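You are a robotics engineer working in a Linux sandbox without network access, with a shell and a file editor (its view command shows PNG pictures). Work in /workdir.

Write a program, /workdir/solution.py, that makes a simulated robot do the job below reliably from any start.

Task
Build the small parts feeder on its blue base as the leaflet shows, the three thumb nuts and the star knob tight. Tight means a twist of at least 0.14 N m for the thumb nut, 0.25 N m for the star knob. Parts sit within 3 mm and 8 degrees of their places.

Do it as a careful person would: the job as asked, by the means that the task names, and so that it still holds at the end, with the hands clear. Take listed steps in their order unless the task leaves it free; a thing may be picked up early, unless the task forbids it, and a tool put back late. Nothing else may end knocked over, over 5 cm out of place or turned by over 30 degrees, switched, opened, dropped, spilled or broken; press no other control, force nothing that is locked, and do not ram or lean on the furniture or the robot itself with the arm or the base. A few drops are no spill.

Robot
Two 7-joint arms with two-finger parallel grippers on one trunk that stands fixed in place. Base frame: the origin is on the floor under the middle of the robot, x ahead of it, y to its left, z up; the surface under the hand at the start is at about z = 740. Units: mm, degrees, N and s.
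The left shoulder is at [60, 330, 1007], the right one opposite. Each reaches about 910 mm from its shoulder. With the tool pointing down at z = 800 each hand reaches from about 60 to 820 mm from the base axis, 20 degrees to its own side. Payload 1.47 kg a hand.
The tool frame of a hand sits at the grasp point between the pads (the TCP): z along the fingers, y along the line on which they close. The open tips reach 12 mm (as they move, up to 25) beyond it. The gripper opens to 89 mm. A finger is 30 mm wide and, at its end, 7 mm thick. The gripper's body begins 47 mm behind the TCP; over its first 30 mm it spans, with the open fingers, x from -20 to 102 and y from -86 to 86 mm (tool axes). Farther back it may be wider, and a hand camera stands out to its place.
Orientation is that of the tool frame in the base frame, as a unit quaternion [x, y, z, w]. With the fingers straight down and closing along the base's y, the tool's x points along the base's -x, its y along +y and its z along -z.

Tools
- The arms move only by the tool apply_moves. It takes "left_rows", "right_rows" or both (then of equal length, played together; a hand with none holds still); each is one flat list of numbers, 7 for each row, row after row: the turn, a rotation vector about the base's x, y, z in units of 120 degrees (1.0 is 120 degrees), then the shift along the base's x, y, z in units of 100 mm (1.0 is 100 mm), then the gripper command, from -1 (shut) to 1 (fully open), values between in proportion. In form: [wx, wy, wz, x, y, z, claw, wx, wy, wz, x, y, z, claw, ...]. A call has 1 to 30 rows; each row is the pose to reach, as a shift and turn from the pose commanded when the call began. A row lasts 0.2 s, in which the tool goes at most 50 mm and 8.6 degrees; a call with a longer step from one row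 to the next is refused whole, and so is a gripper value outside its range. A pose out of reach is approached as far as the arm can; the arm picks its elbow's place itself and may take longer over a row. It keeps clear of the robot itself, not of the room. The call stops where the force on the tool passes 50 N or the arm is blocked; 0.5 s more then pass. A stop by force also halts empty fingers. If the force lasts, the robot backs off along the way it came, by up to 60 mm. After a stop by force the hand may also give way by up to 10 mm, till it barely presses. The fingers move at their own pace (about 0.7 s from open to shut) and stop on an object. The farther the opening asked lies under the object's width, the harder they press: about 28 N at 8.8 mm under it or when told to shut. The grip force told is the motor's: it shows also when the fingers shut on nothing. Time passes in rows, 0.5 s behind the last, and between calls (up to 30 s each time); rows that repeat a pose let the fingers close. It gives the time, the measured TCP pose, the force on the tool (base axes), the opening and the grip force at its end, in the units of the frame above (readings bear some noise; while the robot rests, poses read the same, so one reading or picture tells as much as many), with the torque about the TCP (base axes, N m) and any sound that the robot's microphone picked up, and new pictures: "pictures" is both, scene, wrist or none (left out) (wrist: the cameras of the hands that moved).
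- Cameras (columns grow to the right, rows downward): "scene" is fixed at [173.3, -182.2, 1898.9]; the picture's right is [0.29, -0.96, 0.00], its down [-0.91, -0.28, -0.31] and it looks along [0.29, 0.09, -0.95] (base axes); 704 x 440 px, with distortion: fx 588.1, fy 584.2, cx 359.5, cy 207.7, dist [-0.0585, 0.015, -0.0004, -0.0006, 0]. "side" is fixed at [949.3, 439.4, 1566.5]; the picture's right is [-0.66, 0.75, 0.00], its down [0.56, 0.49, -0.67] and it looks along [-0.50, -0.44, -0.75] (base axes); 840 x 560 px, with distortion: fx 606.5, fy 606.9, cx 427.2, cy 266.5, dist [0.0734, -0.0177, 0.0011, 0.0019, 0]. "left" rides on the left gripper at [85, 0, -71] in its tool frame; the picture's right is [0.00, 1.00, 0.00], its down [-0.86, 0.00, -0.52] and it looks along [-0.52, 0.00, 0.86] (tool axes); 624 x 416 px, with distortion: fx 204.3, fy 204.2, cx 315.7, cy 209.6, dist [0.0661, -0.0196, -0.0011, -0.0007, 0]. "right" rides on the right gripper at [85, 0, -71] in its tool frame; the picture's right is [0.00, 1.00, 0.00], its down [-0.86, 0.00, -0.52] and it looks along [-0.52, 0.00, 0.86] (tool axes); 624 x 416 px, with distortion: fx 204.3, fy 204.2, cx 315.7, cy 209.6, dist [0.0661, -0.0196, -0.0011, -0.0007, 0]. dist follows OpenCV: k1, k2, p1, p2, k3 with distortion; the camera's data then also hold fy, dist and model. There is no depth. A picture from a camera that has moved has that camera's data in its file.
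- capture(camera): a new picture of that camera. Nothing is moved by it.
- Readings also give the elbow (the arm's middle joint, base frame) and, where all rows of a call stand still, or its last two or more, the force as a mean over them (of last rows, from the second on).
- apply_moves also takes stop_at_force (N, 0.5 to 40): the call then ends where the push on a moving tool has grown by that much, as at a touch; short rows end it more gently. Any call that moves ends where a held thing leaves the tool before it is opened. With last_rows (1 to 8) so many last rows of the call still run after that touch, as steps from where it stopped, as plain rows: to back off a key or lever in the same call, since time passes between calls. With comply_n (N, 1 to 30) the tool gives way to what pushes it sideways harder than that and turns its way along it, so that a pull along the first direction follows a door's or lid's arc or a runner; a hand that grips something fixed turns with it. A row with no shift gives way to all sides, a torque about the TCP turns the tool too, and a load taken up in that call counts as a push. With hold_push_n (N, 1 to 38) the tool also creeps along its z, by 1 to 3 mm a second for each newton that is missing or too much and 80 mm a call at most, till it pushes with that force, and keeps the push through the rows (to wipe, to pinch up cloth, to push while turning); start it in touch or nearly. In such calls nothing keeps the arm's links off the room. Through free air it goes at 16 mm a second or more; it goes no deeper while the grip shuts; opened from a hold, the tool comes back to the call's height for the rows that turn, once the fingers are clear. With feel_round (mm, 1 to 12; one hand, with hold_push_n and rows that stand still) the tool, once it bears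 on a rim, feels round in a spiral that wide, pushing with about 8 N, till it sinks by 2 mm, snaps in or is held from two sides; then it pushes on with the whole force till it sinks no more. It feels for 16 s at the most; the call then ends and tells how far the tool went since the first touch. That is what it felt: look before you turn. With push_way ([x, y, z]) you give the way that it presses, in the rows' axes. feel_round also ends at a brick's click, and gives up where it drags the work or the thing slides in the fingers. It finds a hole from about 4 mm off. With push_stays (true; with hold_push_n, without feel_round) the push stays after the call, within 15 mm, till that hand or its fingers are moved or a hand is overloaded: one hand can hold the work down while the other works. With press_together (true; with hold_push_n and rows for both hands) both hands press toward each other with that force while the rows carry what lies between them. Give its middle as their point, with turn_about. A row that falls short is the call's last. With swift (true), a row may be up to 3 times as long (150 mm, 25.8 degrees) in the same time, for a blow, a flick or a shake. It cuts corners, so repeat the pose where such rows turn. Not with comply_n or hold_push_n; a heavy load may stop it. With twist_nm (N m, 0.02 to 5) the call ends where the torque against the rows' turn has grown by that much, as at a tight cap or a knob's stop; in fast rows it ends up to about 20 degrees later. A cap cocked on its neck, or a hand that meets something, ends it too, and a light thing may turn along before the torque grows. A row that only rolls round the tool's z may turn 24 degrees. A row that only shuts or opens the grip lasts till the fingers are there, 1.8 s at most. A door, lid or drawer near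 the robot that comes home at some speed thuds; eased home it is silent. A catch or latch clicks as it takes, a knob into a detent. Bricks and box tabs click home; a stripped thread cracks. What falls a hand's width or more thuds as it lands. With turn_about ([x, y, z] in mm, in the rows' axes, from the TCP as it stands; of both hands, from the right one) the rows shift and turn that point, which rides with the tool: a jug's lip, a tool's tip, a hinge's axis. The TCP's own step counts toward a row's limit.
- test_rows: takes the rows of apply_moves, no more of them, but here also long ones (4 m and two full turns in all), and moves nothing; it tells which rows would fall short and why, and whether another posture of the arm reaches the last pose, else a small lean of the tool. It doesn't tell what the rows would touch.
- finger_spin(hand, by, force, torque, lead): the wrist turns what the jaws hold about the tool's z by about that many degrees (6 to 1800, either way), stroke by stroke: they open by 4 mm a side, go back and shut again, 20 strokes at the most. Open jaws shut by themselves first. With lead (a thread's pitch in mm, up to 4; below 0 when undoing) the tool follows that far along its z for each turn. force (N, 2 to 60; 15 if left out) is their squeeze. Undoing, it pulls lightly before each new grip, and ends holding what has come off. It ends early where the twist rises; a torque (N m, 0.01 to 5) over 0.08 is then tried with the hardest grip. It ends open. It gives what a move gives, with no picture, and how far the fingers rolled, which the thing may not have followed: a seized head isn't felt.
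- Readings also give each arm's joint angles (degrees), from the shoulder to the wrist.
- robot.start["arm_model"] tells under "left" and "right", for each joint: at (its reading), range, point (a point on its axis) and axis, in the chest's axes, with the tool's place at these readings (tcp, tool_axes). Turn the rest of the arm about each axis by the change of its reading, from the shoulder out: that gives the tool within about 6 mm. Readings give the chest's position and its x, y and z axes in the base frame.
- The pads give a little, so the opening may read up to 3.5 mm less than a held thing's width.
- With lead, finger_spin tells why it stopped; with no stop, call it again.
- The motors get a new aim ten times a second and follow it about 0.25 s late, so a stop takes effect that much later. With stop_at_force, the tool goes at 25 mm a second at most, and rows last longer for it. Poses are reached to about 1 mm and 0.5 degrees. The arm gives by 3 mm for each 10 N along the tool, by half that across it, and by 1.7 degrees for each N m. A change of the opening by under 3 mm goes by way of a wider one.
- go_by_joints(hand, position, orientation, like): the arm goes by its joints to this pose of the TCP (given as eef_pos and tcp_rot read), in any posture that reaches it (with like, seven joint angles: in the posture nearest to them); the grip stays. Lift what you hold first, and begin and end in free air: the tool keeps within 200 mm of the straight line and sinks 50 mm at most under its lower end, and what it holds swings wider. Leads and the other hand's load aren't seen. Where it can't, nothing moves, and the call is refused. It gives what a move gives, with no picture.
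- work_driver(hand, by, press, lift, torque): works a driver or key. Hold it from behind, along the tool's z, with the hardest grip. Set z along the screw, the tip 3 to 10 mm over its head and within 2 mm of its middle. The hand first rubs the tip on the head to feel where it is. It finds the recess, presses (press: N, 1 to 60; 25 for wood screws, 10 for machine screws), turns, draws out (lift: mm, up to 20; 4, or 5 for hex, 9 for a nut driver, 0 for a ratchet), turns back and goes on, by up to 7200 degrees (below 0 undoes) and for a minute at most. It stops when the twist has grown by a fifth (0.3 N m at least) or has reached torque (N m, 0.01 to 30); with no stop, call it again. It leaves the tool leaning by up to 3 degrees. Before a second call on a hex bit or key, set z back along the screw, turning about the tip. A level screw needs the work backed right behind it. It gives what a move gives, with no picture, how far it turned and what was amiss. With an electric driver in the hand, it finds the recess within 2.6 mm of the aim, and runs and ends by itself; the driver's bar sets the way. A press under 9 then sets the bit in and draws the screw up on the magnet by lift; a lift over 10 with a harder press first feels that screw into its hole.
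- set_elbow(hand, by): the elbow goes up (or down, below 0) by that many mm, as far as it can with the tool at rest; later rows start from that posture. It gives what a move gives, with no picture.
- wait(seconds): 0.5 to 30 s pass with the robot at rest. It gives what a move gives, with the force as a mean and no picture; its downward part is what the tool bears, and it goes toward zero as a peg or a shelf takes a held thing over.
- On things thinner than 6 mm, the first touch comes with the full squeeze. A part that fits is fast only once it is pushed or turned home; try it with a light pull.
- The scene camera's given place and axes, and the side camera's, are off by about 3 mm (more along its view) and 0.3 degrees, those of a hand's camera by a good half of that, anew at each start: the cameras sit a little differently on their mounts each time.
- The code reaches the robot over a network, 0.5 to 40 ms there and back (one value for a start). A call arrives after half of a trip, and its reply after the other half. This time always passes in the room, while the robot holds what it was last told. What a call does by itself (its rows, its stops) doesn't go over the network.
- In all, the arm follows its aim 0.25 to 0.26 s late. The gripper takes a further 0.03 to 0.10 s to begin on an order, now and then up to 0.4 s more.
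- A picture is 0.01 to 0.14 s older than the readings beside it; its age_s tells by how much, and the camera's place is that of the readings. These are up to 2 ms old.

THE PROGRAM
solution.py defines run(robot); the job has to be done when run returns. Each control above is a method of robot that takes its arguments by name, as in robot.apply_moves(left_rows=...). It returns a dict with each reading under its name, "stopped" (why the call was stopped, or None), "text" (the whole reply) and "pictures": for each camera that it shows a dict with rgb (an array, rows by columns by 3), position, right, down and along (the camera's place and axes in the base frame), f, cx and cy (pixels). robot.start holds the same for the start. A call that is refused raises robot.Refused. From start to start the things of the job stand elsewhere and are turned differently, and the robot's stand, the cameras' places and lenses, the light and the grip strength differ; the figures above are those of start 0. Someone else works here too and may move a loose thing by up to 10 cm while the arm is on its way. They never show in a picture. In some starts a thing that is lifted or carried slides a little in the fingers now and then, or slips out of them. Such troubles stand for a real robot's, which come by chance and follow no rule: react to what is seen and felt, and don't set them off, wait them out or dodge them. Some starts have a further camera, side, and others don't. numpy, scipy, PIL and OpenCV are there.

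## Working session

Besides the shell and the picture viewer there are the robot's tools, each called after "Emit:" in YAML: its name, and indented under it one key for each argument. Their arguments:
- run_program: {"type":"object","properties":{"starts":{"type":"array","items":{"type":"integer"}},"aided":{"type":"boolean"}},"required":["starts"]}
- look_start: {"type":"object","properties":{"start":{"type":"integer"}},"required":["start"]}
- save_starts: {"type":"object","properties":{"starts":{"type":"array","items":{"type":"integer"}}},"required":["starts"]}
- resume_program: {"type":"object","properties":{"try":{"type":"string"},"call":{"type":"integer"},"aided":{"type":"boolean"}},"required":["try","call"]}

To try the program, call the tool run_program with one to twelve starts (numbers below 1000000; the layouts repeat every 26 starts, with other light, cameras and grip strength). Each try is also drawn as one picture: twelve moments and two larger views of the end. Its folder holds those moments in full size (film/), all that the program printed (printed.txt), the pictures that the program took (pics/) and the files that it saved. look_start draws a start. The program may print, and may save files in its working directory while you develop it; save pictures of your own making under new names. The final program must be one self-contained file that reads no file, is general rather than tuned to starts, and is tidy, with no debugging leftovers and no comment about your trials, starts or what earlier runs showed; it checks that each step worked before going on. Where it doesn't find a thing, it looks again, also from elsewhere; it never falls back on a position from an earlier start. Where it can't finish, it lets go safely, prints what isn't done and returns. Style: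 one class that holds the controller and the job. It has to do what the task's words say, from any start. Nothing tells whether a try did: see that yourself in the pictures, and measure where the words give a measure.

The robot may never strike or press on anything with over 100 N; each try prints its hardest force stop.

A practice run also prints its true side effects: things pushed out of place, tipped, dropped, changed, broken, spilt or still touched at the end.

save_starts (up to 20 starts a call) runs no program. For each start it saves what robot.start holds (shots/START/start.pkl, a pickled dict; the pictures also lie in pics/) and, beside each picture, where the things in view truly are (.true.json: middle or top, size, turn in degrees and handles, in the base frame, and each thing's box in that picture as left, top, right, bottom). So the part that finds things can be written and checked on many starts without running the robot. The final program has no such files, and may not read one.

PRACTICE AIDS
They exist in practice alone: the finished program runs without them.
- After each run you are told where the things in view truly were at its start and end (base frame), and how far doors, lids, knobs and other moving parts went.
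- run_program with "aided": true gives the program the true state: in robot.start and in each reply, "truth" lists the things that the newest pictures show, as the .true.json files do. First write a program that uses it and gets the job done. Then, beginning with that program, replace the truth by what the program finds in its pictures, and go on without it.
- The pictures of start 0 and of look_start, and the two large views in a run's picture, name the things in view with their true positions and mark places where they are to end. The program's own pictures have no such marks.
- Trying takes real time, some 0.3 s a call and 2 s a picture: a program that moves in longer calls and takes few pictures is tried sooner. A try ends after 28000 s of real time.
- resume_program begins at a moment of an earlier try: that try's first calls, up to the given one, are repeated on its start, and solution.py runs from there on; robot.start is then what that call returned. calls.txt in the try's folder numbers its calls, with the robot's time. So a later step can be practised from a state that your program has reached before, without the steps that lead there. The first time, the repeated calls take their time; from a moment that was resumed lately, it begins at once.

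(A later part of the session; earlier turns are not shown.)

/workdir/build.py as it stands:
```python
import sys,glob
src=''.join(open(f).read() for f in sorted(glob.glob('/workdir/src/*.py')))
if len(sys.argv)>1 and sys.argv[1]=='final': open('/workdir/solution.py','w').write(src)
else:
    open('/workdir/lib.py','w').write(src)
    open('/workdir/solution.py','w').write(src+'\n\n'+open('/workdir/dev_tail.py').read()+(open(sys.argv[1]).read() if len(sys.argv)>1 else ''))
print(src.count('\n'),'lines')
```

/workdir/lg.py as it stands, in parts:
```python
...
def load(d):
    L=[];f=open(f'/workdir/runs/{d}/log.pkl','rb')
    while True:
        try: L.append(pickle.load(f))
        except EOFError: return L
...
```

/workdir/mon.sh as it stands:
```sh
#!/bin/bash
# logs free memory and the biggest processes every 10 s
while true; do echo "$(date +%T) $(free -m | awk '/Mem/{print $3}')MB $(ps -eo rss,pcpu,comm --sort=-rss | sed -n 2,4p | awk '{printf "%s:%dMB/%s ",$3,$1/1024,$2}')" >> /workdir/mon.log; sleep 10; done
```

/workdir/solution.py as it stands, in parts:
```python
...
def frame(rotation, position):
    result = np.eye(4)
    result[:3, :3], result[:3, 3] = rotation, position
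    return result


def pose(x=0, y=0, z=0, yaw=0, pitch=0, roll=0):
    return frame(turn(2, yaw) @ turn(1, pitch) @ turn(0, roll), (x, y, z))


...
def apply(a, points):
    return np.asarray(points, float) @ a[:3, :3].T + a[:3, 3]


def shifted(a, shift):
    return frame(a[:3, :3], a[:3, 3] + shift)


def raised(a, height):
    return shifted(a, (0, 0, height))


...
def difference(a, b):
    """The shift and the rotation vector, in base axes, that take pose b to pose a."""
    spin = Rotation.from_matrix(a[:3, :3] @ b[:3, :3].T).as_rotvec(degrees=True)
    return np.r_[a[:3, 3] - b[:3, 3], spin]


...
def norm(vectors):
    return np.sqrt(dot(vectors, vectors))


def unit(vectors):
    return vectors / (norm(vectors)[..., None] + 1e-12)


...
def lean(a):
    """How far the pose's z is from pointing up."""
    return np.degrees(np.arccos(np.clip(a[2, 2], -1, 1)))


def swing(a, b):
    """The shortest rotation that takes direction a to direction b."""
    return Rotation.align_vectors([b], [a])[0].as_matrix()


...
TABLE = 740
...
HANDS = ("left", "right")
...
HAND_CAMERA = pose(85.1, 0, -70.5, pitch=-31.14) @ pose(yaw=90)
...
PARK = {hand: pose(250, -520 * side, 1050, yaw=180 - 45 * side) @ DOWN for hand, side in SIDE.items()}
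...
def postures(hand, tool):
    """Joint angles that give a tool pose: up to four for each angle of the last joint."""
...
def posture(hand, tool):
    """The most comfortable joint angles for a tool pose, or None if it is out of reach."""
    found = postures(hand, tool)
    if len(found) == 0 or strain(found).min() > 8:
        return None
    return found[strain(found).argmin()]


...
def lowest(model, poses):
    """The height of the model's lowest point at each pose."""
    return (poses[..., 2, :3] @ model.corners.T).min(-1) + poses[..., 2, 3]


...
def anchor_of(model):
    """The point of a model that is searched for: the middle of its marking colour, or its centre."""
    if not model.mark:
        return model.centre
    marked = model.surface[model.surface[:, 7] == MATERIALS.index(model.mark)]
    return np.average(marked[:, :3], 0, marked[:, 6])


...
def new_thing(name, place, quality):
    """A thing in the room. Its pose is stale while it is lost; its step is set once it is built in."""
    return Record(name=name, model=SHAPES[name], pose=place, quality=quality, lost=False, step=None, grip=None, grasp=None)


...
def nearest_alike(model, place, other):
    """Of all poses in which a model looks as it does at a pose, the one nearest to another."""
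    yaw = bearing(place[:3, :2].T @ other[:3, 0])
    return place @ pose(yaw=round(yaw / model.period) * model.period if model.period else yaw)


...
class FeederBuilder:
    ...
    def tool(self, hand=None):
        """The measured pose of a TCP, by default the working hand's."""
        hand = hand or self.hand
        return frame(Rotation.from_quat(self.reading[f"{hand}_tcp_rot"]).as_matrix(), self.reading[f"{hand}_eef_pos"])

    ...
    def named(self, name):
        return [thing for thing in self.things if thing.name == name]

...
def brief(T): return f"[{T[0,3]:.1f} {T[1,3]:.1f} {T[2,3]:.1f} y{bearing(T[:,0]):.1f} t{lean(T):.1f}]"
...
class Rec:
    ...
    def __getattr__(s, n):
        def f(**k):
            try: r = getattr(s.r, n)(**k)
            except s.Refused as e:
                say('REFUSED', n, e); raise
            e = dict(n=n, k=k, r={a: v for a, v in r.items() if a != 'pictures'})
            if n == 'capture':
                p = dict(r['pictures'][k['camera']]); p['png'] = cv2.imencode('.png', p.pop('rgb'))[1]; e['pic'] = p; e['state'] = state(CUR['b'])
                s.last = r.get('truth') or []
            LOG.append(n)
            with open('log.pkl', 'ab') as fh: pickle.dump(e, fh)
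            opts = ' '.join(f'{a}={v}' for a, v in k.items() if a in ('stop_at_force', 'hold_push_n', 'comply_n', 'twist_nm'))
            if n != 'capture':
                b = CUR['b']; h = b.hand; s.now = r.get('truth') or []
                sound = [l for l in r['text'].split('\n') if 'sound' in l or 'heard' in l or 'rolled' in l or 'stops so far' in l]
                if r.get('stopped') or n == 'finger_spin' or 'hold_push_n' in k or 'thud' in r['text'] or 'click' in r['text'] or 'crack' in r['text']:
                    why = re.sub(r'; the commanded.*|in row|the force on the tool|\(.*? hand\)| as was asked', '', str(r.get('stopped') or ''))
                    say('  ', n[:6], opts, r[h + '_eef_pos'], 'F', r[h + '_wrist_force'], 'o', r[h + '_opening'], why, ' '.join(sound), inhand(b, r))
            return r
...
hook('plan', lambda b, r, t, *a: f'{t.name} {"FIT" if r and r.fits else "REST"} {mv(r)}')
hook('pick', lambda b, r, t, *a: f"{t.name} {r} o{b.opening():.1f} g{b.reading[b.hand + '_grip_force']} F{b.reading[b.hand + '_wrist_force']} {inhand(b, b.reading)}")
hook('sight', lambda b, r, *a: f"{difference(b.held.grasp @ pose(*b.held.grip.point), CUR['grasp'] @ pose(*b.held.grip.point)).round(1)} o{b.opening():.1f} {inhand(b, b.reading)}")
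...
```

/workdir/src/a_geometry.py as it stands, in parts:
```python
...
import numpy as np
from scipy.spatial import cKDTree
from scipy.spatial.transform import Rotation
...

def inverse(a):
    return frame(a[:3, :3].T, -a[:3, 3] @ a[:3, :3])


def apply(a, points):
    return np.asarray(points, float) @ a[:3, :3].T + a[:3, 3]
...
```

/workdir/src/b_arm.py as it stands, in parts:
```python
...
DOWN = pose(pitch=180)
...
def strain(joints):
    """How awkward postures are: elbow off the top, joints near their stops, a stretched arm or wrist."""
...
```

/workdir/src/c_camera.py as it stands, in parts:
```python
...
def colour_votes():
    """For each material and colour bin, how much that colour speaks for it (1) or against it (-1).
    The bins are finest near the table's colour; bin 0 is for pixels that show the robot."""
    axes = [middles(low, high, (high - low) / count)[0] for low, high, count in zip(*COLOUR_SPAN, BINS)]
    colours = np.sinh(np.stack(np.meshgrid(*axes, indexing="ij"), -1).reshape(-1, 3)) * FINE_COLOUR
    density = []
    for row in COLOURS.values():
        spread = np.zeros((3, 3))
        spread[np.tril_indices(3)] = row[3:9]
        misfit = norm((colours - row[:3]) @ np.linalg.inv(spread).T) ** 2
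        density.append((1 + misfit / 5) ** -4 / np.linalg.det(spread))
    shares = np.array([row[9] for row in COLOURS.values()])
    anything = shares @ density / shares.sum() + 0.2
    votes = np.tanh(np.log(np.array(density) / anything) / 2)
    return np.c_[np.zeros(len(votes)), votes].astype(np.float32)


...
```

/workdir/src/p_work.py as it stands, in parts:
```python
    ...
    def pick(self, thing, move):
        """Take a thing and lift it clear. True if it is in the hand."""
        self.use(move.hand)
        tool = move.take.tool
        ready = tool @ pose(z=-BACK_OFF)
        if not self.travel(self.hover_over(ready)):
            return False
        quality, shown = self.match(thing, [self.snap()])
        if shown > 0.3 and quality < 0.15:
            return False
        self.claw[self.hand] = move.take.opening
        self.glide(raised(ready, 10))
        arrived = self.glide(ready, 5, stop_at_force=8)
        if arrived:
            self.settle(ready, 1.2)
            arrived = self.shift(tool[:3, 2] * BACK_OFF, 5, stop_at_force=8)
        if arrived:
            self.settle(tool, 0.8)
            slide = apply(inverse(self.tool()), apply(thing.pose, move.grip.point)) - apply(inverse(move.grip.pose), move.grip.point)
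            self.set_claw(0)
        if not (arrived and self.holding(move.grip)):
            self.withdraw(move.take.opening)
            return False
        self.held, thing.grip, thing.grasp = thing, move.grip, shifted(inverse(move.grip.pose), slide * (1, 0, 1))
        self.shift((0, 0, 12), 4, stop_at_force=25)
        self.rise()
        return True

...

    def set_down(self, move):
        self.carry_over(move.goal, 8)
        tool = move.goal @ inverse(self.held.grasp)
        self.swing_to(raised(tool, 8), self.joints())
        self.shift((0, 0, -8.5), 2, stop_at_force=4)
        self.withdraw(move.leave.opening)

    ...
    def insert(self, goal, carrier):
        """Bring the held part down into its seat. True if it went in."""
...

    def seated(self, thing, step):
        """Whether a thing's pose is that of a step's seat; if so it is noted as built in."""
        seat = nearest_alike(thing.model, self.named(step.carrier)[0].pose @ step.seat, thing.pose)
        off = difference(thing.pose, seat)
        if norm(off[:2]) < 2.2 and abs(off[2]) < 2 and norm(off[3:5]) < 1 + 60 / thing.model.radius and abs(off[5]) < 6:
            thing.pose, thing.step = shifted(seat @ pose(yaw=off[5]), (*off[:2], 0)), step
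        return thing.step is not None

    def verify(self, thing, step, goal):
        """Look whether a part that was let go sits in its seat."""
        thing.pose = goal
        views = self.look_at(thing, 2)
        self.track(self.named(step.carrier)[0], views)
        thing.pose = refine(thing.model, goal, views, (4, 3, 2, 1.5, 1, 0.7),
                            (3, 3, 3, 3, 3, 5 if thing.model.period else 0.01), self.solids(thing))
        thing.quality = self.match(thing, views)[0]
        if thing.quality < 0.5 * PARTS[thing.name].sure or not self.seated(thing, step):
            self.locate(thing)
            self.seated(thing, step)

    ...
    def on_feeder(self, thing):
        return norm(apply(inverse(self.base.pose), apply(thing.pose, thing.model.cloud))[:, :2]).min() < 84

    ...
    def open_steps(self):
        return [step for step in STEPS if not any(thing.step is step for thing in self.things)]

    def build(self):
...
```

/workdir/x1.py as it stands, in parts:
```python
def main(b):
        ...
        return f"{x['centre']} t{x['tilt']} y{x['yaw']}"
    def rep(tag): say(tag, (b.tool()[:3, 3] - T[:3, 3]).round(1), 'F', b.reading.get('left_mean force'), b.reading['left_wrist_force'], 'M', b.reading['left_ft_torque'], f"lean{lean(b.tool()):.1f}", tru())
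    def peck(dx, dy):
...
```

```bash
cd /workdir; cat plantest.py ev.py ds.py tr.py | head -150; ls runs; ls *.pkl; tail -3 mon.log
```

```text
from lib import *
import pickle,sys,time,ds
np.set_printoptions(suppress=True,precision=1,linewidth=200)
def brief(T): return f"[{T[0,3]:.0f} {T[1,3]:.0f} {T[2,3]:.0f} y{bearing(T[:,0]):.0f} t{lean(T):.0f}]"
class R:
    Refused=KeyError
    start=dict(pictures={})
for h in HANDS:
    R.start.update({h+'_eef_pos':PARK[h][:3,3],h+'_tcp_rot':Rotation.from_matrix(PARK[h][:3,:3]).as_quat(),h+'_joint angles':posture(h,PARK[h]),h+'_opening':89})
for s in map(int,sys.argv[1:]):
    b=FeederBuilder(R);b.floor=TABLE
    for n,P,q in pickle.load(open(f'v/found{s}.pkl','rb')): b.things.append(Record(name=n,model=SHAPES[n],pose=P,quality=q,seat=None,grasp=None))
    b.base=b.things[0];w=b.named('holders')[0].pose[:2,3];b.area=w+[(-80,-405),(600,765)]
    print('==',s)
    for name,seat in STEPS:
        for leg in range(4):
            t0=time.time();place=b.base.pose@seat
            for t in b.named(name): t.pose=squared(t.model,t.pose)
            opts=[(b.plan_fit(t,place),t) for t in b.named(name)]
            m,t=min(opts,key=lambda o:o[0].cost if o[0] else 1000+lean(o[1].pose));fit=bool(m)
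            if not m: m=b.plan_rest(t)
            if not m: print(name,'NO PLAN',brief(t.pose),f'{time.time()-t0:.1f}s');break
            if not fit or m.cost>9 or time.time()-t0>4 or 'v' in globals(): print(name,'fit' if fit else 'REST',brief(t.pose),m.hand,f'c{m.cost:.1f} g{m.grip.cost:.1f} w{m.grip.width} take{brief(m.take.tool)} c{m.take.cost:.1f} o{m.take.opening:.0f} leave{brief(m.leave.tool)} c{m.leave.cost:.1f} goal{brief(m.goal)} {time.time()-t0:.1f}s',flush=True)
            b.hand=m.hand;t.pose=m.goal
            if fit: break
            tl=lean(t.pose);want=0 if tl<30 else 90
            if abs(tl-want)>1: t.pose=pose(*t.pose[:3,3])@frame(swing(t.pose[:3,2],unit(t.pose[:3,2]*(1,1,0)) if want else (0,0,1))@t.pose[:3,:3],(0,0,0))
            t.pose=raised(t.pose,TABLE-lowest(t.model,t.pose))
        t.pose=m.goal if m and fit else place;t.seat=seat
from vdev import *
import pickle
O={**pickle.load(open('boot0.pkl','rb')),**pickle.load(open('boot1.pkl','rb'))}
ORDER=[('feeder base',1),('leaflet',1),('drive cover',1),('feeder bowl',1),('drive plate',1),('holders',1),('magnet coil',1),('spring pack',3),('light gate',1),('track wiper',1),('air jet',1),('thumb nut',3),('centre cone',1),('star knob',1),('clamp washer',1)]
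def placed(m,T): return [solid(s.kind,s.size,s.material,T@s.place,False) for s in m.solids]
for s in map(int,sys.argv[1:]):
    V,T=views_of(s)
    for v in V: v.pose=v.given@O[s]['mounts'][v.camera]
    if os.environ.get('NOSIDE'): V=[v for v in V if v.camera!='side']
    area=table_span(V);others=[];found=[];line=f'{s} {area.tolist()} ';t00=time.time()
    w=[t for t in T if t['name']=='clamp washer'][0]['centre']
    for n,k in ORDER:
        m=SHAPES[n];t0=time.time()
        if n=='clamp washer': spots=[apply([P for a,P,q in found if a=='holders'][0],(0,0,17.5))]
        else: spots=likely_spots(m,V,area,others,k+2)
        t1=time.time()
        near=lambda p:[o for o in others if norm(o.place[:3,3]-p)<norm(o.size)+150]
        c=sorted([find_at(m,p,V,near(p)) for p in spots],key=lambda c:-c[1]);keep=[]
        for P,q in c:
            if all(norm(apply(P,m.centre)-apply(K,m.centre))>m.radius*.6 for K,_ in keep): keep.append((P,q))
        line+=f'\n  {n}: '
        for P,q in keep[:k]:
            others+=placed(m,P);found.append((n,P,q));ctr=apply(P,m.centre)
            tt=[t for t in T if t['name'].endswith(n)]
            if tt:
                t=min(tt,key=lambda t:norm(ctr-t['centre']));e=norm(ctr-t['centre'])
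                dy=wrap((bearing(P[:,0])-t['yaw']-180*(n in PINS))*360/m.period)*m.period/360 if m.period and t['tilt']<20 else 0
                line+=f'q{q:.2f} e{e:.1f} t{lean(P):.0f}/{t["tilt"]} y{dy:.0f}'+(' BAD' if e>(8 if n=='feeder bowl' else 3) or abs(lean(P)-t['tilt'])>8 or abs(dy)>6 else '')+'; '
            else: line+=f'q{q:.2f} {(P[:3,3]-(w[0],w[1],740)).round(1)} {bearing(P[:,0]):.1f} t{lean(P):.0f}; '
        line+=f' next {[round(float(q),2) for P,q in keep[k:]]} ({t1-t0:.1f}+{time.time()-t1:.1f}s)'
    print(line,round(time.time()-t00),flush=True)
    pickle.dump(found,open(f'v/found{s}.pkl','wb'))
    geo.wr(f'v/f{s}.png',overlay(V[0],[(SHAPES[n],P) for n,P,q in found],2))
import resource;print('peak MB',resource.getrusage(0).ru_maxrss//1024)
import pickle,glob,numpy as np
STARTS=[26,27,28,29,31,34,36,37,40,41,42,43,44,45,49,50]
def load(s): return pickle.load(open(glob.glob(f'runs/00[67]_start{s}/log.pkl')[0],'rb'))
def truth(L):
    out=[]
    for e in L:
        for t in e['truth'] or []:
            if not any(o['name']==t['name'] and np.linalg.norm(np.subtract(o['centre'],t['centre']))<3 for o in out): out.append(t)
    return out
import json,glob,collections
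def truth(i):
    out=[]
    for f in sorted(glob.glob(f'shots/{i}/pics/*.true.json')):
        for t in json.load(open(f))['things']:
            if not any(o['name']==t['name'] and o['centre']==t['centre'] for o in out): out.append(t)
    return out
if __name__=='__main__':
    d=collections.defaultdict(list)
    for i in range(26):
        for t in truth(i): d[t['name']].append((i,t))
    for n,l in d.items():
        print('==',n,len(l),set(tuple(t['size']) for i,t in l), set(k for i,t in l for k in t))
        print(' '.join('%d:(%d,%d,%d y%d t%d)'%(i,*t['centre'],t['yaw'],t['tilt']) for i,t in l))
003_start0
004_start0
005_start0
006_start26
006_start27
006_start28
006_start29
007_start31
007_start34
007_start36
007_start37
007_start40
007_start41
007_start42
007_start43
007_start44
007_start45
007_start49
007_start50
008_start0
008_start1
008_start12
008_start17
008_start4
008_start7
009_start1
010_start1
boot0.pkl
boot1.pkl
fit2.pkl
fit4.pkl
fit5.pkl
23:46:28 264MB python3.13:14MB/1.3 process_api:12MB/0.4 bash:5MB/0.0 
23:46:38 264MB python3.13:14MB/1.3 process_api:12MB/0.4 bash:5MB/0.0 
23:46:48 264MB python3.13:14MB/1.3 process_api:12MB/0.4 bash:5MB/0.0 
```

```bash
cd /workdir; pkill -f mon.sh; python3 - <<'E'
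import re
p='src/p_work.py';s=open(p).read()
old=s[s.index('    def seated('):s.index('    def verify(')]
new='''    def seated(self, thing, step):
        """Whether a thing's pose is that of a step's seat; if so it is noted as built in."""
        seat = self.named(step.carrier)[0].pose @ step.seat
        off = difference(thing.pose, nearest_alike(thing.model, seat, thing.pose))
        if norm(off[:2]) < 2.2 and abs(off[2]) < 2 and norm(off[3:5]) < 1 + 60 / thing.model.radius and abs(off[5]) < 6:
            thing.pose, thing.step = shifted(seat @ pose(yaw=off[5]), (*off[:2], 0)), step
        return thing.step is not None

'''
open(p,'w').write(s.replace(old,new))
E
cat > mock.py <<'E'
# kinematic mock: exercises control flow and planning with perfect vision.  python3 mock.py START...
import sys,pickle,time,traceback,os
src=open('/workdir/solution.py').read()
os.makedirs('/tmp/mock',exist_ok=True)
G={'__name__':'sol'};exec(compile(src,'solution.py','exec'),G);globals().update({k:v for k,v in G.items() if not k.startswith('__')})
class Ref(Exception): pass
class Mock:
    Refused=Ref
    def __init__(s):
        s.T={h:PARK[h].copy() for h in HANDS};s.q={h:posture(h,PARK[h]) for h in HANDS};s.o=dict.fromkeys(HANDS,89.);s.t=0;s.n=0
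        s.start=dict(s.rep(),pictures=dict.fromkeys(HANDS+('scene',)))
    def rep(s,why=None):
        r=dict(t=s.t,stopped=why,text='');s.n+=1
        for h in HANDS: r.update({h+'_eef_pos':s.T[h][:3,3].round(1).tolist(),h+'_tcp_rot':Rotation.from_matrix(s.T[h][:3,:3]).as_quat(),h+'_joint angles':s.q[h],h+'_opening':s.o[h],h+'_wrist_force':[0,0,0],h+'_ft_torque':[0,0,0],h+'_grip_force':0})
        return r
    def apply_moves(s,left_rows=None,right_rows=None,**k):
        h='left' if left_rows else 'right';R=np.reshape(left_rows or right_rows,(-1,7));T0=s.T[h];prev=T0
        assert len(R)<=30 and np.abs(R[:,6]).max()<=1
        for r in R:
            T=frame(Rotation.from_rotvec(r[:3]*120,degrees=True).as_matrix()@T0[:3,:3],T0[:3,3]+r[3:6]*100)
            d=difference(T,prev);assert norm(d[:3])<=50 and norm(d[3:])<=8.6,d
            s.t+=max(.2,norm(d[:3])/25*('stop_at_force' in k));prev=T
        s.T[h]=T;s.t+=.5;Q=postures(h,T)
        if len(Q): s.q[h]=Q[np.abs(Q-s.q[h]).max(1).argmin()]
        else: print('   unreachable row',brief(T))
        s.o[h]=(R[-1,6]+1)/2*89
        if s.o[h]<1: s.o[h]=CUR['w']
        return s.rep()
    def go_by_joints(s,hand,position,orientation,like):
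        s.T[hand]=frame(Rotation.from_quat(orientation).as_matrix(),position);s.t+=np.abs(s.q[hand]-like).max()/52+1;s.q[hand]=np.array(like);return s.rep()
    def finger_spin(s,hand,**k):
        s.t+=150;s.o[hand]+=8;return s.rep('the twist at the wrist rose to the torque asked for')
    def wait(s,seconds): s.t+=seconds;return s.rep()
    def __getattr__(s,n): raise AttributeError(n)
def settled(t,P):
    P=P.copy();tl=lean(P)
    if P[2,3]<TABLE+60 and not CUR['b'].on_feeder(Record(pose=P,model=t.model)):
        want=0 if tl<30 else 90 if tl<150 else 180
        if abs(tl-want)>1 and t.name in('thumb nut','centre cone','star knob') or tl<30: P=pose(*P[:3,3])@frame(swing(P[:3,2],unit(P[:3,2]*(1,1,0)) if want==90 else (0,0,1-want/90))@P[:3,:3],(0,0,0))
        P=raised(P,TABLE-lowest(t.model,P))
    return P
F=FeederBuilder
def picture(b,cam): return Record(pose=b.tool(cam if cam in HANDS else None)@HAND_CAMERA,covers=[],camera=cam)
F.picture=picture;G['develop']=lambda v,t:v
G['refine']=lambda m,st,*a,**k:st
G['judge']=lambda *a,**k:np.array([1.,1.])
def find_at(m,spot,views,others):
    t=min((t for t in CUR['b'].things if t.model is m),key=lambda t:norm(apply(t.pose,anchor_of(m))-spot));return t.pose,1.5
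G['find_at']=find_at
_pick=F.pick
def pick(b,t,m): CUR['w']=m.grip.width;return _pick(b,t,m)
F.pick=pick
_sd=F.set_down
def set_down(b,m): t=b.held;_sd(b,m);t.pose=settled(t,t.pose)
F.set_down=set_down
G['flush']=lambda:None
for s in map(int,sys.argv[1:]):
    TRACE.clear();b=CUR['b']=F(Mock());t0=time.process_time()
    for n,P,q in pickle.load(open(f'/workdir/v/found{s}.pkl','rb')): b.things.append(new_thing(n,P,q))
    b.base=b.things[0];w=b.named('holders')[0].pose[:2,3];b.area=w+[(-80,-405),(600,765)];b.tints=dict.fromkeys(b.mounts);b.survey=lambda:None
    try: b.build()
    except Exception: traceback.print_exc()
    open(f'/tmp/mock/{s}.txt','w').write('\n'.join(TRACE)+'\n')
    print(s,'t',round(b.robot.t),'calls',b.robot.n,'cpu',round(time.process_time()-t0),'rests',sum('set_down' in l for l in TRACE),'failed',sum('FAILED' in l for l in TRACE),'open',len(b.open_steps()),flush=True)
E
python3 build.py; ls v/found*; export OMP_NUM_THREADS=1 OPENBLAS_NUM_THREADS=1; time python3 mock.py 27
```

```text
1770 lines
v/found26.pkl
v/found27.pkl
v/found40.pkl
v/found43.pkl
v/found45.pkl
v/found49.pkl
   unreachable row [323.8 -681.7 770.9 y150.0 t105.0]
   unreachable row [329.4 -684.9 770.4 y150.0 t105.0]
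   unreachable row [254.2 -2664.9 3498.1 y-92.7 t179.8]
   unreachable row [254.2 -2664.9 3498.1 y-92.7 t179.8]
   unreachable row [254.2 -2664.9 3378.1 y-92.7 t179.8]
   unreachable row [254.2 -2664.9 3258.2 y-92.7 t179.8]
   unreachable row [254.2 -2664.9 3138.2 y-92.7 t179.8]
   unreachable row [254.2 -2664.9 3018.2 y-92.7 t179.8]
   unreachable row [254.2 -2664.9 2898.2 y-92.7 t179.8]
   unreachable row [254.2 -2664.9 2778.2 y-92.7 t179.8]
   unreachable row [254.2 -2664.9 2658.2 y-92.7 t179.8]
   unreachable row [254.2 -2664.9 2538.3 y-92.7 t179.8]
   unreachable row [254.2 -2664.9 2418.3 y-92.7 t179.8]
   unreachable row [254.2 -2664.9 2298.3 y-92.7 t179.8]
   unreachable row [254.2 -2664.9 2178.3 y-92.7 t179.8]
   unreachable row [254.2 -2664.9 2058.3 y-92.7 t179.8]
   unreachable row [254.2 -2664.9 1938.3 y-92.7 t179.8]
   unreachable row [254.2 -2664.9 1818.3 y-92.7 t179.8]
   unreachable row [254.2 -2664.9 1698.4 y-92.7 t179.8]
   unreachable row [254.2 -2664.9 1578.4 y-92.7 t179.8]
   unreachable row [254.2 -2664.9 1458.4 y-92.7 t179.8]
   unreachable row [254.2 -2664.9 1338.4 y-92.7 t179.8]
   unreachable row [254.2 -2664.9 1218.4 y-92.7 t179.8]
   unreachable row [254.2 -2664.9 1098.4 y-92.7 t179.8]
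   unreachable row [254.2 -2664.9 978.5 y-92.7 t179.8]
   unreachable row [254.2 -2664.9 958.5 y-92.7 t179.8]
   unreachable row [254.2 -2664.9 958.5 y-92.7 t179.8]
27 t 1486 calls 578 cpu 137 rests 2 failed 3 open 1Traceback (most recent call last):
  File "/workdir/mock.py", line 61, in <module>
    try: b.build()
         ~~~~~~~^^
  File "solution.py", line 1757, in build
    self.advance(step)
    ~~~~~~~~~~~~^^^^^^
  File "solution.py", line 1738, in advance
    elif not self.insert(move.goal, carrier):
             ~~~~~~~~~~~^^^^^^^^^^^^^^^^^^^^
  File "solution.py", line 1824, in g
    c = time.process_time(); CUR['grasp'] = self.held and self.held.grasp; r = f(self, *a, **k); m = after(self, r, *a)
                                                                               ~^^^^^^^^^^^^^^^
  File "solution.py", line 1643, in insert
    self.shift((0, 0, part.short - clear - 1.5), 2, stop_at_force=3)
    ~~~~~~~~~~^^^^^^^^^^^^^^^^^^^^^^^^^^^^^^^^^^^^^^^^^^^^^^^^^^^^^^
  File "solution.py", line 1152, in shift
    return self.glide(shifted(self.aim[self.hand], way), step, **options)
           ~~~~~~~~~~^^^^^^^^^^^^^^^^^^^^^^^^^^^^^^^^^^^^^^^^^^^^^^^^^^^^
  File "solution.py", line 1147, in glide
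    change = difference(goal, start)
  File "solution.py", line 66, in difference
    spin = Rotation.from_matrix(a[:3, :3] @ b[:3, :3].T).as_rotvec(degrees=True)
           ~~~~~~~~~~~~~~~~~~~~^^^^^^^^^^^^^^^^^^^^^^^^^
  File "scipy/spatial/transform/_rotation.pyx", line 1143, in scipy.spatial.transform._rotation.Rotation.from_matrix
ValueError: Non-positive determinant (left-handed or null coordinate frame) in rotation matrix 0: [[ 5.46e+06  3.80e+07 -4.16e+07]
 [ 3.80e+07  2.67e+08 -2.92e+08]
 [-4.16e+07 -2.92e+08  3.20e+08]].

real	2m24.105s
user	2m22.456s
sys	0m0.335s
```

```bash
cd /workdir; python3 - <<'E'
p='src/a_geometry.py';s=open(p).read()
s=s.replace('''def inverse(a):
    return frame(a[:3, :3].T, -a[:3, 3] @ a[:3, :3])


''','').replace('from scipy.spatial import cKDTree','from numpy.linalg import inv as inverse\nfrom scipy.spatial import cKDTree')
open(p,'w').write(s)
for p in ('src/c_camera.py',):
    s=open(p).read().replace('np.linalg.inv(','inverse(');open(p,'w').write(s)
E
python3 build.py; cut -c1-210 /tmp/mock/27.txt | grep -v -E "sight|apply_|inspect" | head -90
```

```text
1767 lines
    0.0 #0 plan magnet coil FIT left c2.3 w20 take[475.8 148.9 821.7 y-49.4 t179.9] o34 leave[488.1 -160.8 843.9 y-92.7 t179.8] o34 goal[488.3 -161.0 764.1 y-92.7 t0.2] (0.1s)
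    5.1 #0 plan magnet coil FIT left c2.3 w20 take[475.8 148.9 819.8 y-49.4 t179.9] o34 leave[488.1 -160.8 843.9 y-92.7 t179.8] o34 goal[488.3 -161.0 764.1 y-92.7 t0.2] (0.1s)
   14.0 #0 pick magnet coil True o20.0 g0 F[0, 0, 0]  (0.2s)
   24.5 #0 insert True at[0.  0.  1.5 0.  0.  0. ]  (0.6s)
   32.7 #0 seated magnet coil True q0.91 off[-0. -0. -0.  0. -0. -0.]  ==== (0.0s)
   32.7 #0 plan spring pack FIT left c2.4 w22 take[522.9 -30.5 818.6 y-147.7 t179.8] o36 leave[434.4 -152.1 843.2 y-92.7 t179.8] o36 goal[434.3 -158.5 764.0 y87.3 t0.2] (0.1s)
   38.2 #0 plan spring pack FIT left c2.4 w22 take[522.9 -30.5 819.3 y32.3 t179.8] o36 leave[434.4 -152.1 843.2 y87.3 t179.8] o36 goal[434.3 -158.5 764.0 y87.3 t0.2] (0.1s)
   48.6 #0 pick spring pack True o22.0 g0 F[0, 0, 0]  (0.2s)
   59.0 #0 insert True at[-0.  -0.   1.5  0.   0.   0. ]  (0.1s)
   66.2 #0 seated spring pack True q0.91 off[ 0. -0.  0.  0. -0. -0.]  ==== (0.0s)
   66.2 #0 plan spring pack FIT left c3.0 w22 take[304.0 -34.6 826.5 y-48.7 t179.6] o36 leave[507.3 -211.7 843.6 y27.3 t179.8] o36 goal[513.1 -209.0 764.3 y-152.7 t0.2] (0.1s)
   71.5 #0 plan spring pack FIT left c3.0 w22 take[304.0 -34.6 827.3 y-48.7 t179.6] o36 leave[507.3 -211.7 843.6 y27.3 t179.8] o36 goal[513.1 -209.0 764.3 y-152.7 t0.2] (0.1s)
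   83.0 #0 pick spring pack True o22.0 g0 F[0, 0, 0]  (0.4s)
   93.6 #0 insert True at[ 0.   0.   1.5  0.   0.  -0. ]  (0.5s)
  101.6 #0 seated spring pack True q0.91 off[-0.  0. -0.  0. -0. -0.]  ==== (0.0s)
  101.6 #0 plan spring pack FIT left c3.6 w22 take[424.8 61.7 819.6 y-44.5 t179.9] o36 leave[522.5 -118.8 843.4 y147.3 t179.8] o36 goal[517.4 -115.5 764.1 y-32.7 t0.2] (0.1s)
  106.8 #0 plan spring pack FIT left c3.6 w22 take[424.8 61.7 819.3 y-44.5 t179.9] o36 leave[522.5 -118.8 843.4 y147.3 t179.8] o36 goal[517.4 -115.5 764.1 y-32.7 t0.2] (0.1s)
  115.8 #0 pick spring pack True o22.0 g0 F[0, 0, 0]  (0.2s)
  127.6 #0 insert True at[ 0.  -0.   1.5 -0.  -0.   0. ]  (0.5s)
  135.7 #0 seated spring pack True q0.91 off[ 0.  0.  0. -0.  0.  0.]  ==== (0.0s)
  135.7 #0 plan drive plate FIT left c2.9 w41.5 take[411.8 305.0 778.4 y105.6 t179.9] o56 leave[488.0 -160.8 871.4 y57.3 t179.8] o56 goal[488.1 -160.9 834.4 y87.3 t0.2] (0.3s)
  141.8 #0 plan drive plate FIT left c2.7 w41.5 take[411.8 305.0 777.0 y105.6 t179.9] o56 leave[488.0 -160.8 871.4 y57.3 t179.8] o56 goal[488.1 -160.9 834.4 y87.3 t0.2] (0.3s)
  154.3 #0 pick drive plate True o41.5 g0 F[0, 0, 0]  (0.2s)
  165.2 #0 insert True at[ 0.  -0.   1.5  0.  -0.   0. ]  (1.0s)
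  173.2 #0 seated drive plate True q0.91 off[ 0.  0.  0. -0.  0. -0.]  ==== (0.0s)
  173.2 #0 plan thumb nut FIT right c5.9 w19 take[298.0 -365.5 771.9 y70.7 t180.0] o33 leave[434.3 -152.0 872.0 y-32.7 t179.8] o33 goal[434.4 -152.1 840.7 y-122.7 t0.2] (0.6s)
  188.6 #0 travel FAILED [200.6 -324.7 882.1 y-98.5 t180.0] (20.1s)
  194.6 #0 travel FAILED [307.5 -366.9 874.5 y171.5 t160.0] (13.9s)
  200.6 #0 travel FAILED [249.5 -297.4 882.1 y-143.5 t180.0] (15.5s)
  200.6 #0 plan thumb nut FIT right c5.2 w19 take[298.0 -365.5 771.3 y70.7 t180.0] o33 leave[434.3 -152.0 872.0 y-32.7 t179.8] o33 goal[434.4 -152.1 840.7 y-122.7 t0.2] (0.6s)
  211.1 #0 pick thumb nut True o19.0 g0 F[0, 0, 0]  (0.2s)
  219.7 #0 insert True at[ 0.   0.   5.5  0.   0.  -0. ]  (0.2s)
  377.0 #0 seated thumb nut True q0.91 off[ 0. -0. -0.  0. -0. -0.]  ==== (0.0s)
  377.0 #0 plan thumb nut FIT right c2.5 w19 take[383.7 130.7 773.8 y136.1 t180.0] o33 leave[507.2 -211.7 872.3 y117.3 t179.8] o33 goal[507.3 -211.7 841.0 y147.3 t0.2] (0.5s)
  385.3 #0 plan thumb nut FIT right c2.6 w19 take[383.7 130.7 771.3 y136.1 t180.0] o33 leave[507.2 -211.7 872.3 y117.3 t179.8] o33 goal[507.3 -211.7 841.0 y147.3 t0.2] (0.4s)
  395.6 #0 pick thumb nut True o19.0 g0 F[0, 0, 0]  (0.2s)
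  403.5 #0 insert True at[ 0.  -0.   5.5 -0.  -0.   0. ]  (1.0s)
  560.7 #0 seated thumb nut True q0.91 off[-0.  0. -0. -0.  0.  0.]  ==== (0.0s)
  560.7 #0 plan thumb nut REST right c31.2 w19 take[510.4 -417.8 769.9 y-80.5 t172.8] o33 leave[310.2 -673.9 766.0 y150.0 t105.0] o33 goal[302.6 -669.5 749.9 y60.0 t90.0] (3.4s)
  569.2 #0 plan thumb nut REST right c32.3 w19 take[514.2 -410.7 768.3 y-54.8 t169.4] o33 leave[308.8 -673.0 766.6 y150.0 t105.0] o33 goal[302.6 -669.5 753.4 y150.0 t105.0] (3.3s)
  578.4 #0 pick thumb nut True o19.0 g0 F[0, 0, 0]  (0.3s)
  591.9 #0 set_down  (1.2s)
  591.9 #0 plan thumb nut REST right c10.6 w19 take[285.3 -659.5 768.7 y150.0 t180.0] o33 leave[314.3 -676.2 766.3 y150.0 t105.0] o33 goal[302.6 -669.5 742.0 y-30.0 t15.0] (0.6s)
  602.8 #0 plan thumb nut REST right c10.6 w19 take[285.3 -659.5 768.7 y150.0 t180.0] o33 leave[314.3 -676.2 766.3 y150.0 t105.0] o33 goal[302.6 -669.5 742.0 y-30.0 t15.0] (0.9s)
  614.0 #0 pick thumb nut True o19.0 g0 F[0, 0, 0]  (0.2s)
  627.4 #0 set_down  (0.7s)
  627.4 #0 plan thumb nut FIT right c2.8 w19 take[302.6 -669.6 771.3 y150.0 t180.0] o33 leave[522.4 -118.7 872.1 y-122.7 t179.8] o33 goal[522.5 -118.8 840.9 y57.3 t0.2] (0.3s)
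  638.4 #0 plan thumb nut FIT right c2.8 w19 take[302.6 -669.6 771.3 y150.0 t180.0] o33 leave[522.4 -118.7 872.1 y-122.7 t179.8] o33 goal[522.5 -118.8 840.9 y57.3 t0.2] (0.3s)
  649.6 #0 pick thumb nut True o19.0 g0 F[0, 0, 0]  (0.2s)
  658.3 #0 insert True at[-0.   0.   5.5  0.  -0.  -0. ]  (1.7s)
  815.4 #0 seated thumb nut True q0.91 off[ 0.  0.  0.  0. -0. -0.]  ==== (0.0s)
  815.4 #0 plan drive cover FIT left c5.4 w3.5 take[598.9 290.4 837.1 y75.4 t179.7] o18 leave[491.8 -80.2 866.8 y-2.7 t179.8] o18 goal[488.3 -161.0 764.1 y-92.7 t0.2] (0.5s)
  825.1 #0 plan drive cover FIT left c4.7 w3.5 take[598.9 290.4 836.4 y75.4 t179.7] o18 leave[491.8 -80.2 866.8 y-2.7 t179.8] o18 goal[488.3 -161.0 764.1 y-92.7 t0.2] (0.5s)
  834.5 #0 pick drive cover True o3.5 g0 F[0, 0, 0]  (0.2s)
  842.8 #0 insert True at[ 0.   0.   5.5  0.  -0.   0. ]  (3.8s)
  851.0 #0 seated drive cover True q0.91 off[ 0.  0.  0.  0. -0. -0.]  ==== (0.0s)
  851.0 #0 plan feeder bowl FIT right c3.0 w4 take[508.2 -464.2 779.7 y-32.9 t180.0] o18 leave[420.5 -117.6 905.1 y57.3 t179.8] o18 goal[488.0 -160.8 866.4 y87.3 t0.2] (0.3s)
  860.2 #0 plan feeder bowl FIT right c2.3 w4 take[508.2 -464.2 778.9 y-32.9 t180.0] o18 leave[420.5 -117.6 905.1 y57.3 t179.8] o18 goal[488.0 -160.8 866.4 y87.3 t0.2] (0.3s)
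  869.3 #0 pick feeder bowl True o4.0 g0 F[0, 0, 0]  (0.4s)
  879.5 #0 insert True at[-0.  -0.  -1.5  0.   0.  -0. ]  (2.6s)
  886.6 #0 seated feeder bowl True q0.91 off[ 0.  0.  0.  0.  0. -0.]  ==== (0.0s)
  886.6 #0 plan centre cone FIT right c3.8 w54 take[588.1 42.4 765.1 y99.4 t179.8] o68 leave[487.9 -160.7 894.3 y57.3 t179.8] o68 goal[488.0 -160.8 870.1 y27.3 t0.2] (0.7s)
  891.7 #0 plan centre cone FIT right c3.9 w54 take[588.1 42.4 764.3 y99.4 t179.8] o68 leave[487.9 -160.7 894.3 y57.3 t179.8] o68 goal[488.0 -160.8 870.1 y27.3 t0.2] (0.6s)
  901.6 #0 pick centre cone True o54.0 g0 F[0, 0, 0]  (0.2s)
  915.4 #0 insert True at[-0.   0.   0.3 -0.  -0.   0. ]  (0.5s)
  923.8 #0 seated centre cone True q0.91 off[ 0.  0.  0. -0.  0.  0.]  ==== (0.0s)
  923.8 #0 plan clamp washer FIT left c5.4 w27.8 take[342.4 -304.7 779.7 y-139.7 t180.0] o42 leave[487.9 -160.7 914.2 y-122.7 t179.8] o42 goal[487.9 -160.8 888.1 y27.3 t0.2] (0.7s)
  935.7 #0 plan clamp washer FIT left c4.7 w27.8 take[342.4 -304.7 778.1 y-139.7 t180.0] o42 leave[487.9 -160.7 914.2 y-122.7 t179.8] o42 goal[487.9 -160.8 888.1 y27.3 t0.2] (0.5s)
  945.8 #0 pick clamp washer True o27.8 g0 F[0, 0, 0]  (0.1s)
  954.5 #0 insert True at[ 0.   0.   2.5  0.   0.  -0. ]  (0.2s)
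  961.9 #0 seated clamp washer True q0.91 off[ 0.  0.  0. -0.  0.  0.]  ==== (0.0s)
  961.9 #0 plan star knob FIT left c2.3 w37.8 take[498.0 40.5 779.5 y-33.3 t179.9] o52 leave[487.8 -160.7 930.5 y-32.7 t179.8] o52 goal[487.9 -160.8 891.1 y147.3 t0.2] (0.3s)
  968.1 #0 plan star knob FIT left c2.3 w37.8 take[498.0 40.5 779.4 y-33.3 t179.9] o52 leave[487.8 -160.7 930.5 y-32.7 t179.8] o52 goal[487.9 -160.8 891.1 y147.3 t0.2] (0.2s)
  978.4 #0 pick star knob True o37.8 g0 F[0, 0, 0]  (0.2s)
  986.7 #0 insert True at[-0.  -0.   9.5 -0.   0.  -0. ]  (0.2s)
 1144.9 #0 seated star knob True q0.91 off[ 0.  0. -0. -0.  0. -0.]  ==== (0.0s)
 1144.9 #0 plan light gate FIT left c7.6 w18 take[628.8 -108.8 785.4 y63.9 t168.1] o32 leave[568.3 -109.7 934.4 y-147.6 t167.9] o32 goal[567.8 -110.2 888.6 y-147.7 t0.2] (0.3s)
 1151.4 #0 plan light gate FIT left c7.6 w18 take[628.8 -108.8 785.9 y63.9 t168.1] o32 leave[568.3 -109.7 934.4 y-147.6 t167.9] o32 goal[567.8 -110.2 888.6 y-147.7 t0.2] (0.2s)
 1162.2 #0 pick light gate True o18.0 g0 F[0, 0, 0]  (0.3s)
 1176.6 #0 insert True at[-0.  0.  3.  0.  0. -0.]  (0.4s)
 1183.9 #0 seated light gate True q0.91 off[ 0.  0.  0.  0. -0.  0.]  ==== (0.0s)
 1183.9 #0 plan air jet FIT right c4.7 w18 take[637.6 -421.2 786.3 y-43.1 t180.0] o32 leave[568.9 -223.4 934.1 y142.3 t179.8] o32 goal[562.8 -218.5 888.8 y142.3 t0.2] (0.1s)
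 1198.3 #0 plan air jet FIT right c4.6 w18 take[640.2 -423.6 785.3 y-43.1 t180.0] o32 leave[566.2 -221.2 934.1 y142.3 t179.8] o32 goal[562.8 -218.5 888.8 y142.3 t0.2] (0.1s)
 1207.1 #0 pick air jet True o18.0 g0 F[0, 0, 0]  (0.2s)
 1219.2 #0 insert True at[-0.  -0.3  3.  -0.  -0.   0. ]  (0.2s)
 1226.3 #0 seated air jet True q0.91 off[-0.1  0.3 -0.  -0.   0.  -0. ]  ==== (0.0s)
 1226.3 #0 plan track wiper FIT right c4.4 w18 take[652.4 -339.1 786.0 y-148.2 t180.0] o32 leave[483.1 -263.4 934.4 y87.5 t180.0] o32 goal[483.7 -255.2 889.1 y87.5 t0.0] (0.1s)
 1231.9 #0 plan track wiper FIT right c4.4 w18 take[652.4 -339.1 785.3 y-148.2 t180.0] o32 leave[483.1 -263.4 934.4 y87.5 t180.0] o32 goal[483.7 -255.2 889.1 y87.5 t0.0] (0.1s)
 1244.9 #0 pick track wiper True o18.0 g0 F[0, 0, 0]  (0.2s)
 1258.2 #0 insert True at[ 0.2 -1.4  5.   0.  -0.   0. ]  (0.3s)
```

```bash
cd /workdir; export OMP_NUM_THREADS=1 OPENBLAS_NUM_THREADS=1; cat > /tmp/d1.py <<'E'
import sys;sys.path.insert(0,'/workdir')
from lg import *
print(posture('right',PARK['right']))
for p,y,t in (((200.6,-324.7,882.1),-98.5,0),((249.5,-297.4,882.1),-143.5,0),((298,-365.5,800),70.7,0)):
    T=pose(*p,yaw=y+180)@DOWN
    q=posture('right',T);print(q,strain(q))
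    for h in (40,100,200): 
        q=posture('right',raised(T,h));print('  ',h,q)
E
python3 /tmp/d1.py
```

```text
[-45.   -41.89   0.   138.65   0.    83.24   0.  ]
[ 64.25 -43.59 -37.27 161.82 150.81 -58.87 -30.  ] 2.479776411874541
   40 [ -67.15  -51.39   36.3   158.   -150.5   -69.96 -135.  ]
   100 [  3.77 -76.1   -0.89 162.21  -0.87  93.89 102.  ]
   200 [  3.92 -66.84  -0.67 142.78  -0.64 104.06 102.  ]
[ 76.81 -32.38 -48.31 152.24 150.56 -54.44  15.  ] 2.510942983601315
   40 [-53.2  -90.01  43.91 163.38  45.13 101.9  102.  ]
   100 [  5.38 -61.76   3.02 158.41   2.68  83.32 150.  ]
   200 [  4.92 -56.52   2.44 139.85   2.04  96.63 150.  ]
[ -6.9  -27.18  -2.13 174.12  -1.78  33.06 -78.  ] 3.2867938181750334
   40 [ -6.89 -36.68  -1.96 171.51  -1.65  45.17 -78.  ]
   100 [ -6.79 -45.18  -1.71 165.14  -1.4   60.04 -78.  ]
   200 [ -6.6  -48.96  -1.38 150.42  -1.06  78.53 -78.  ]
```

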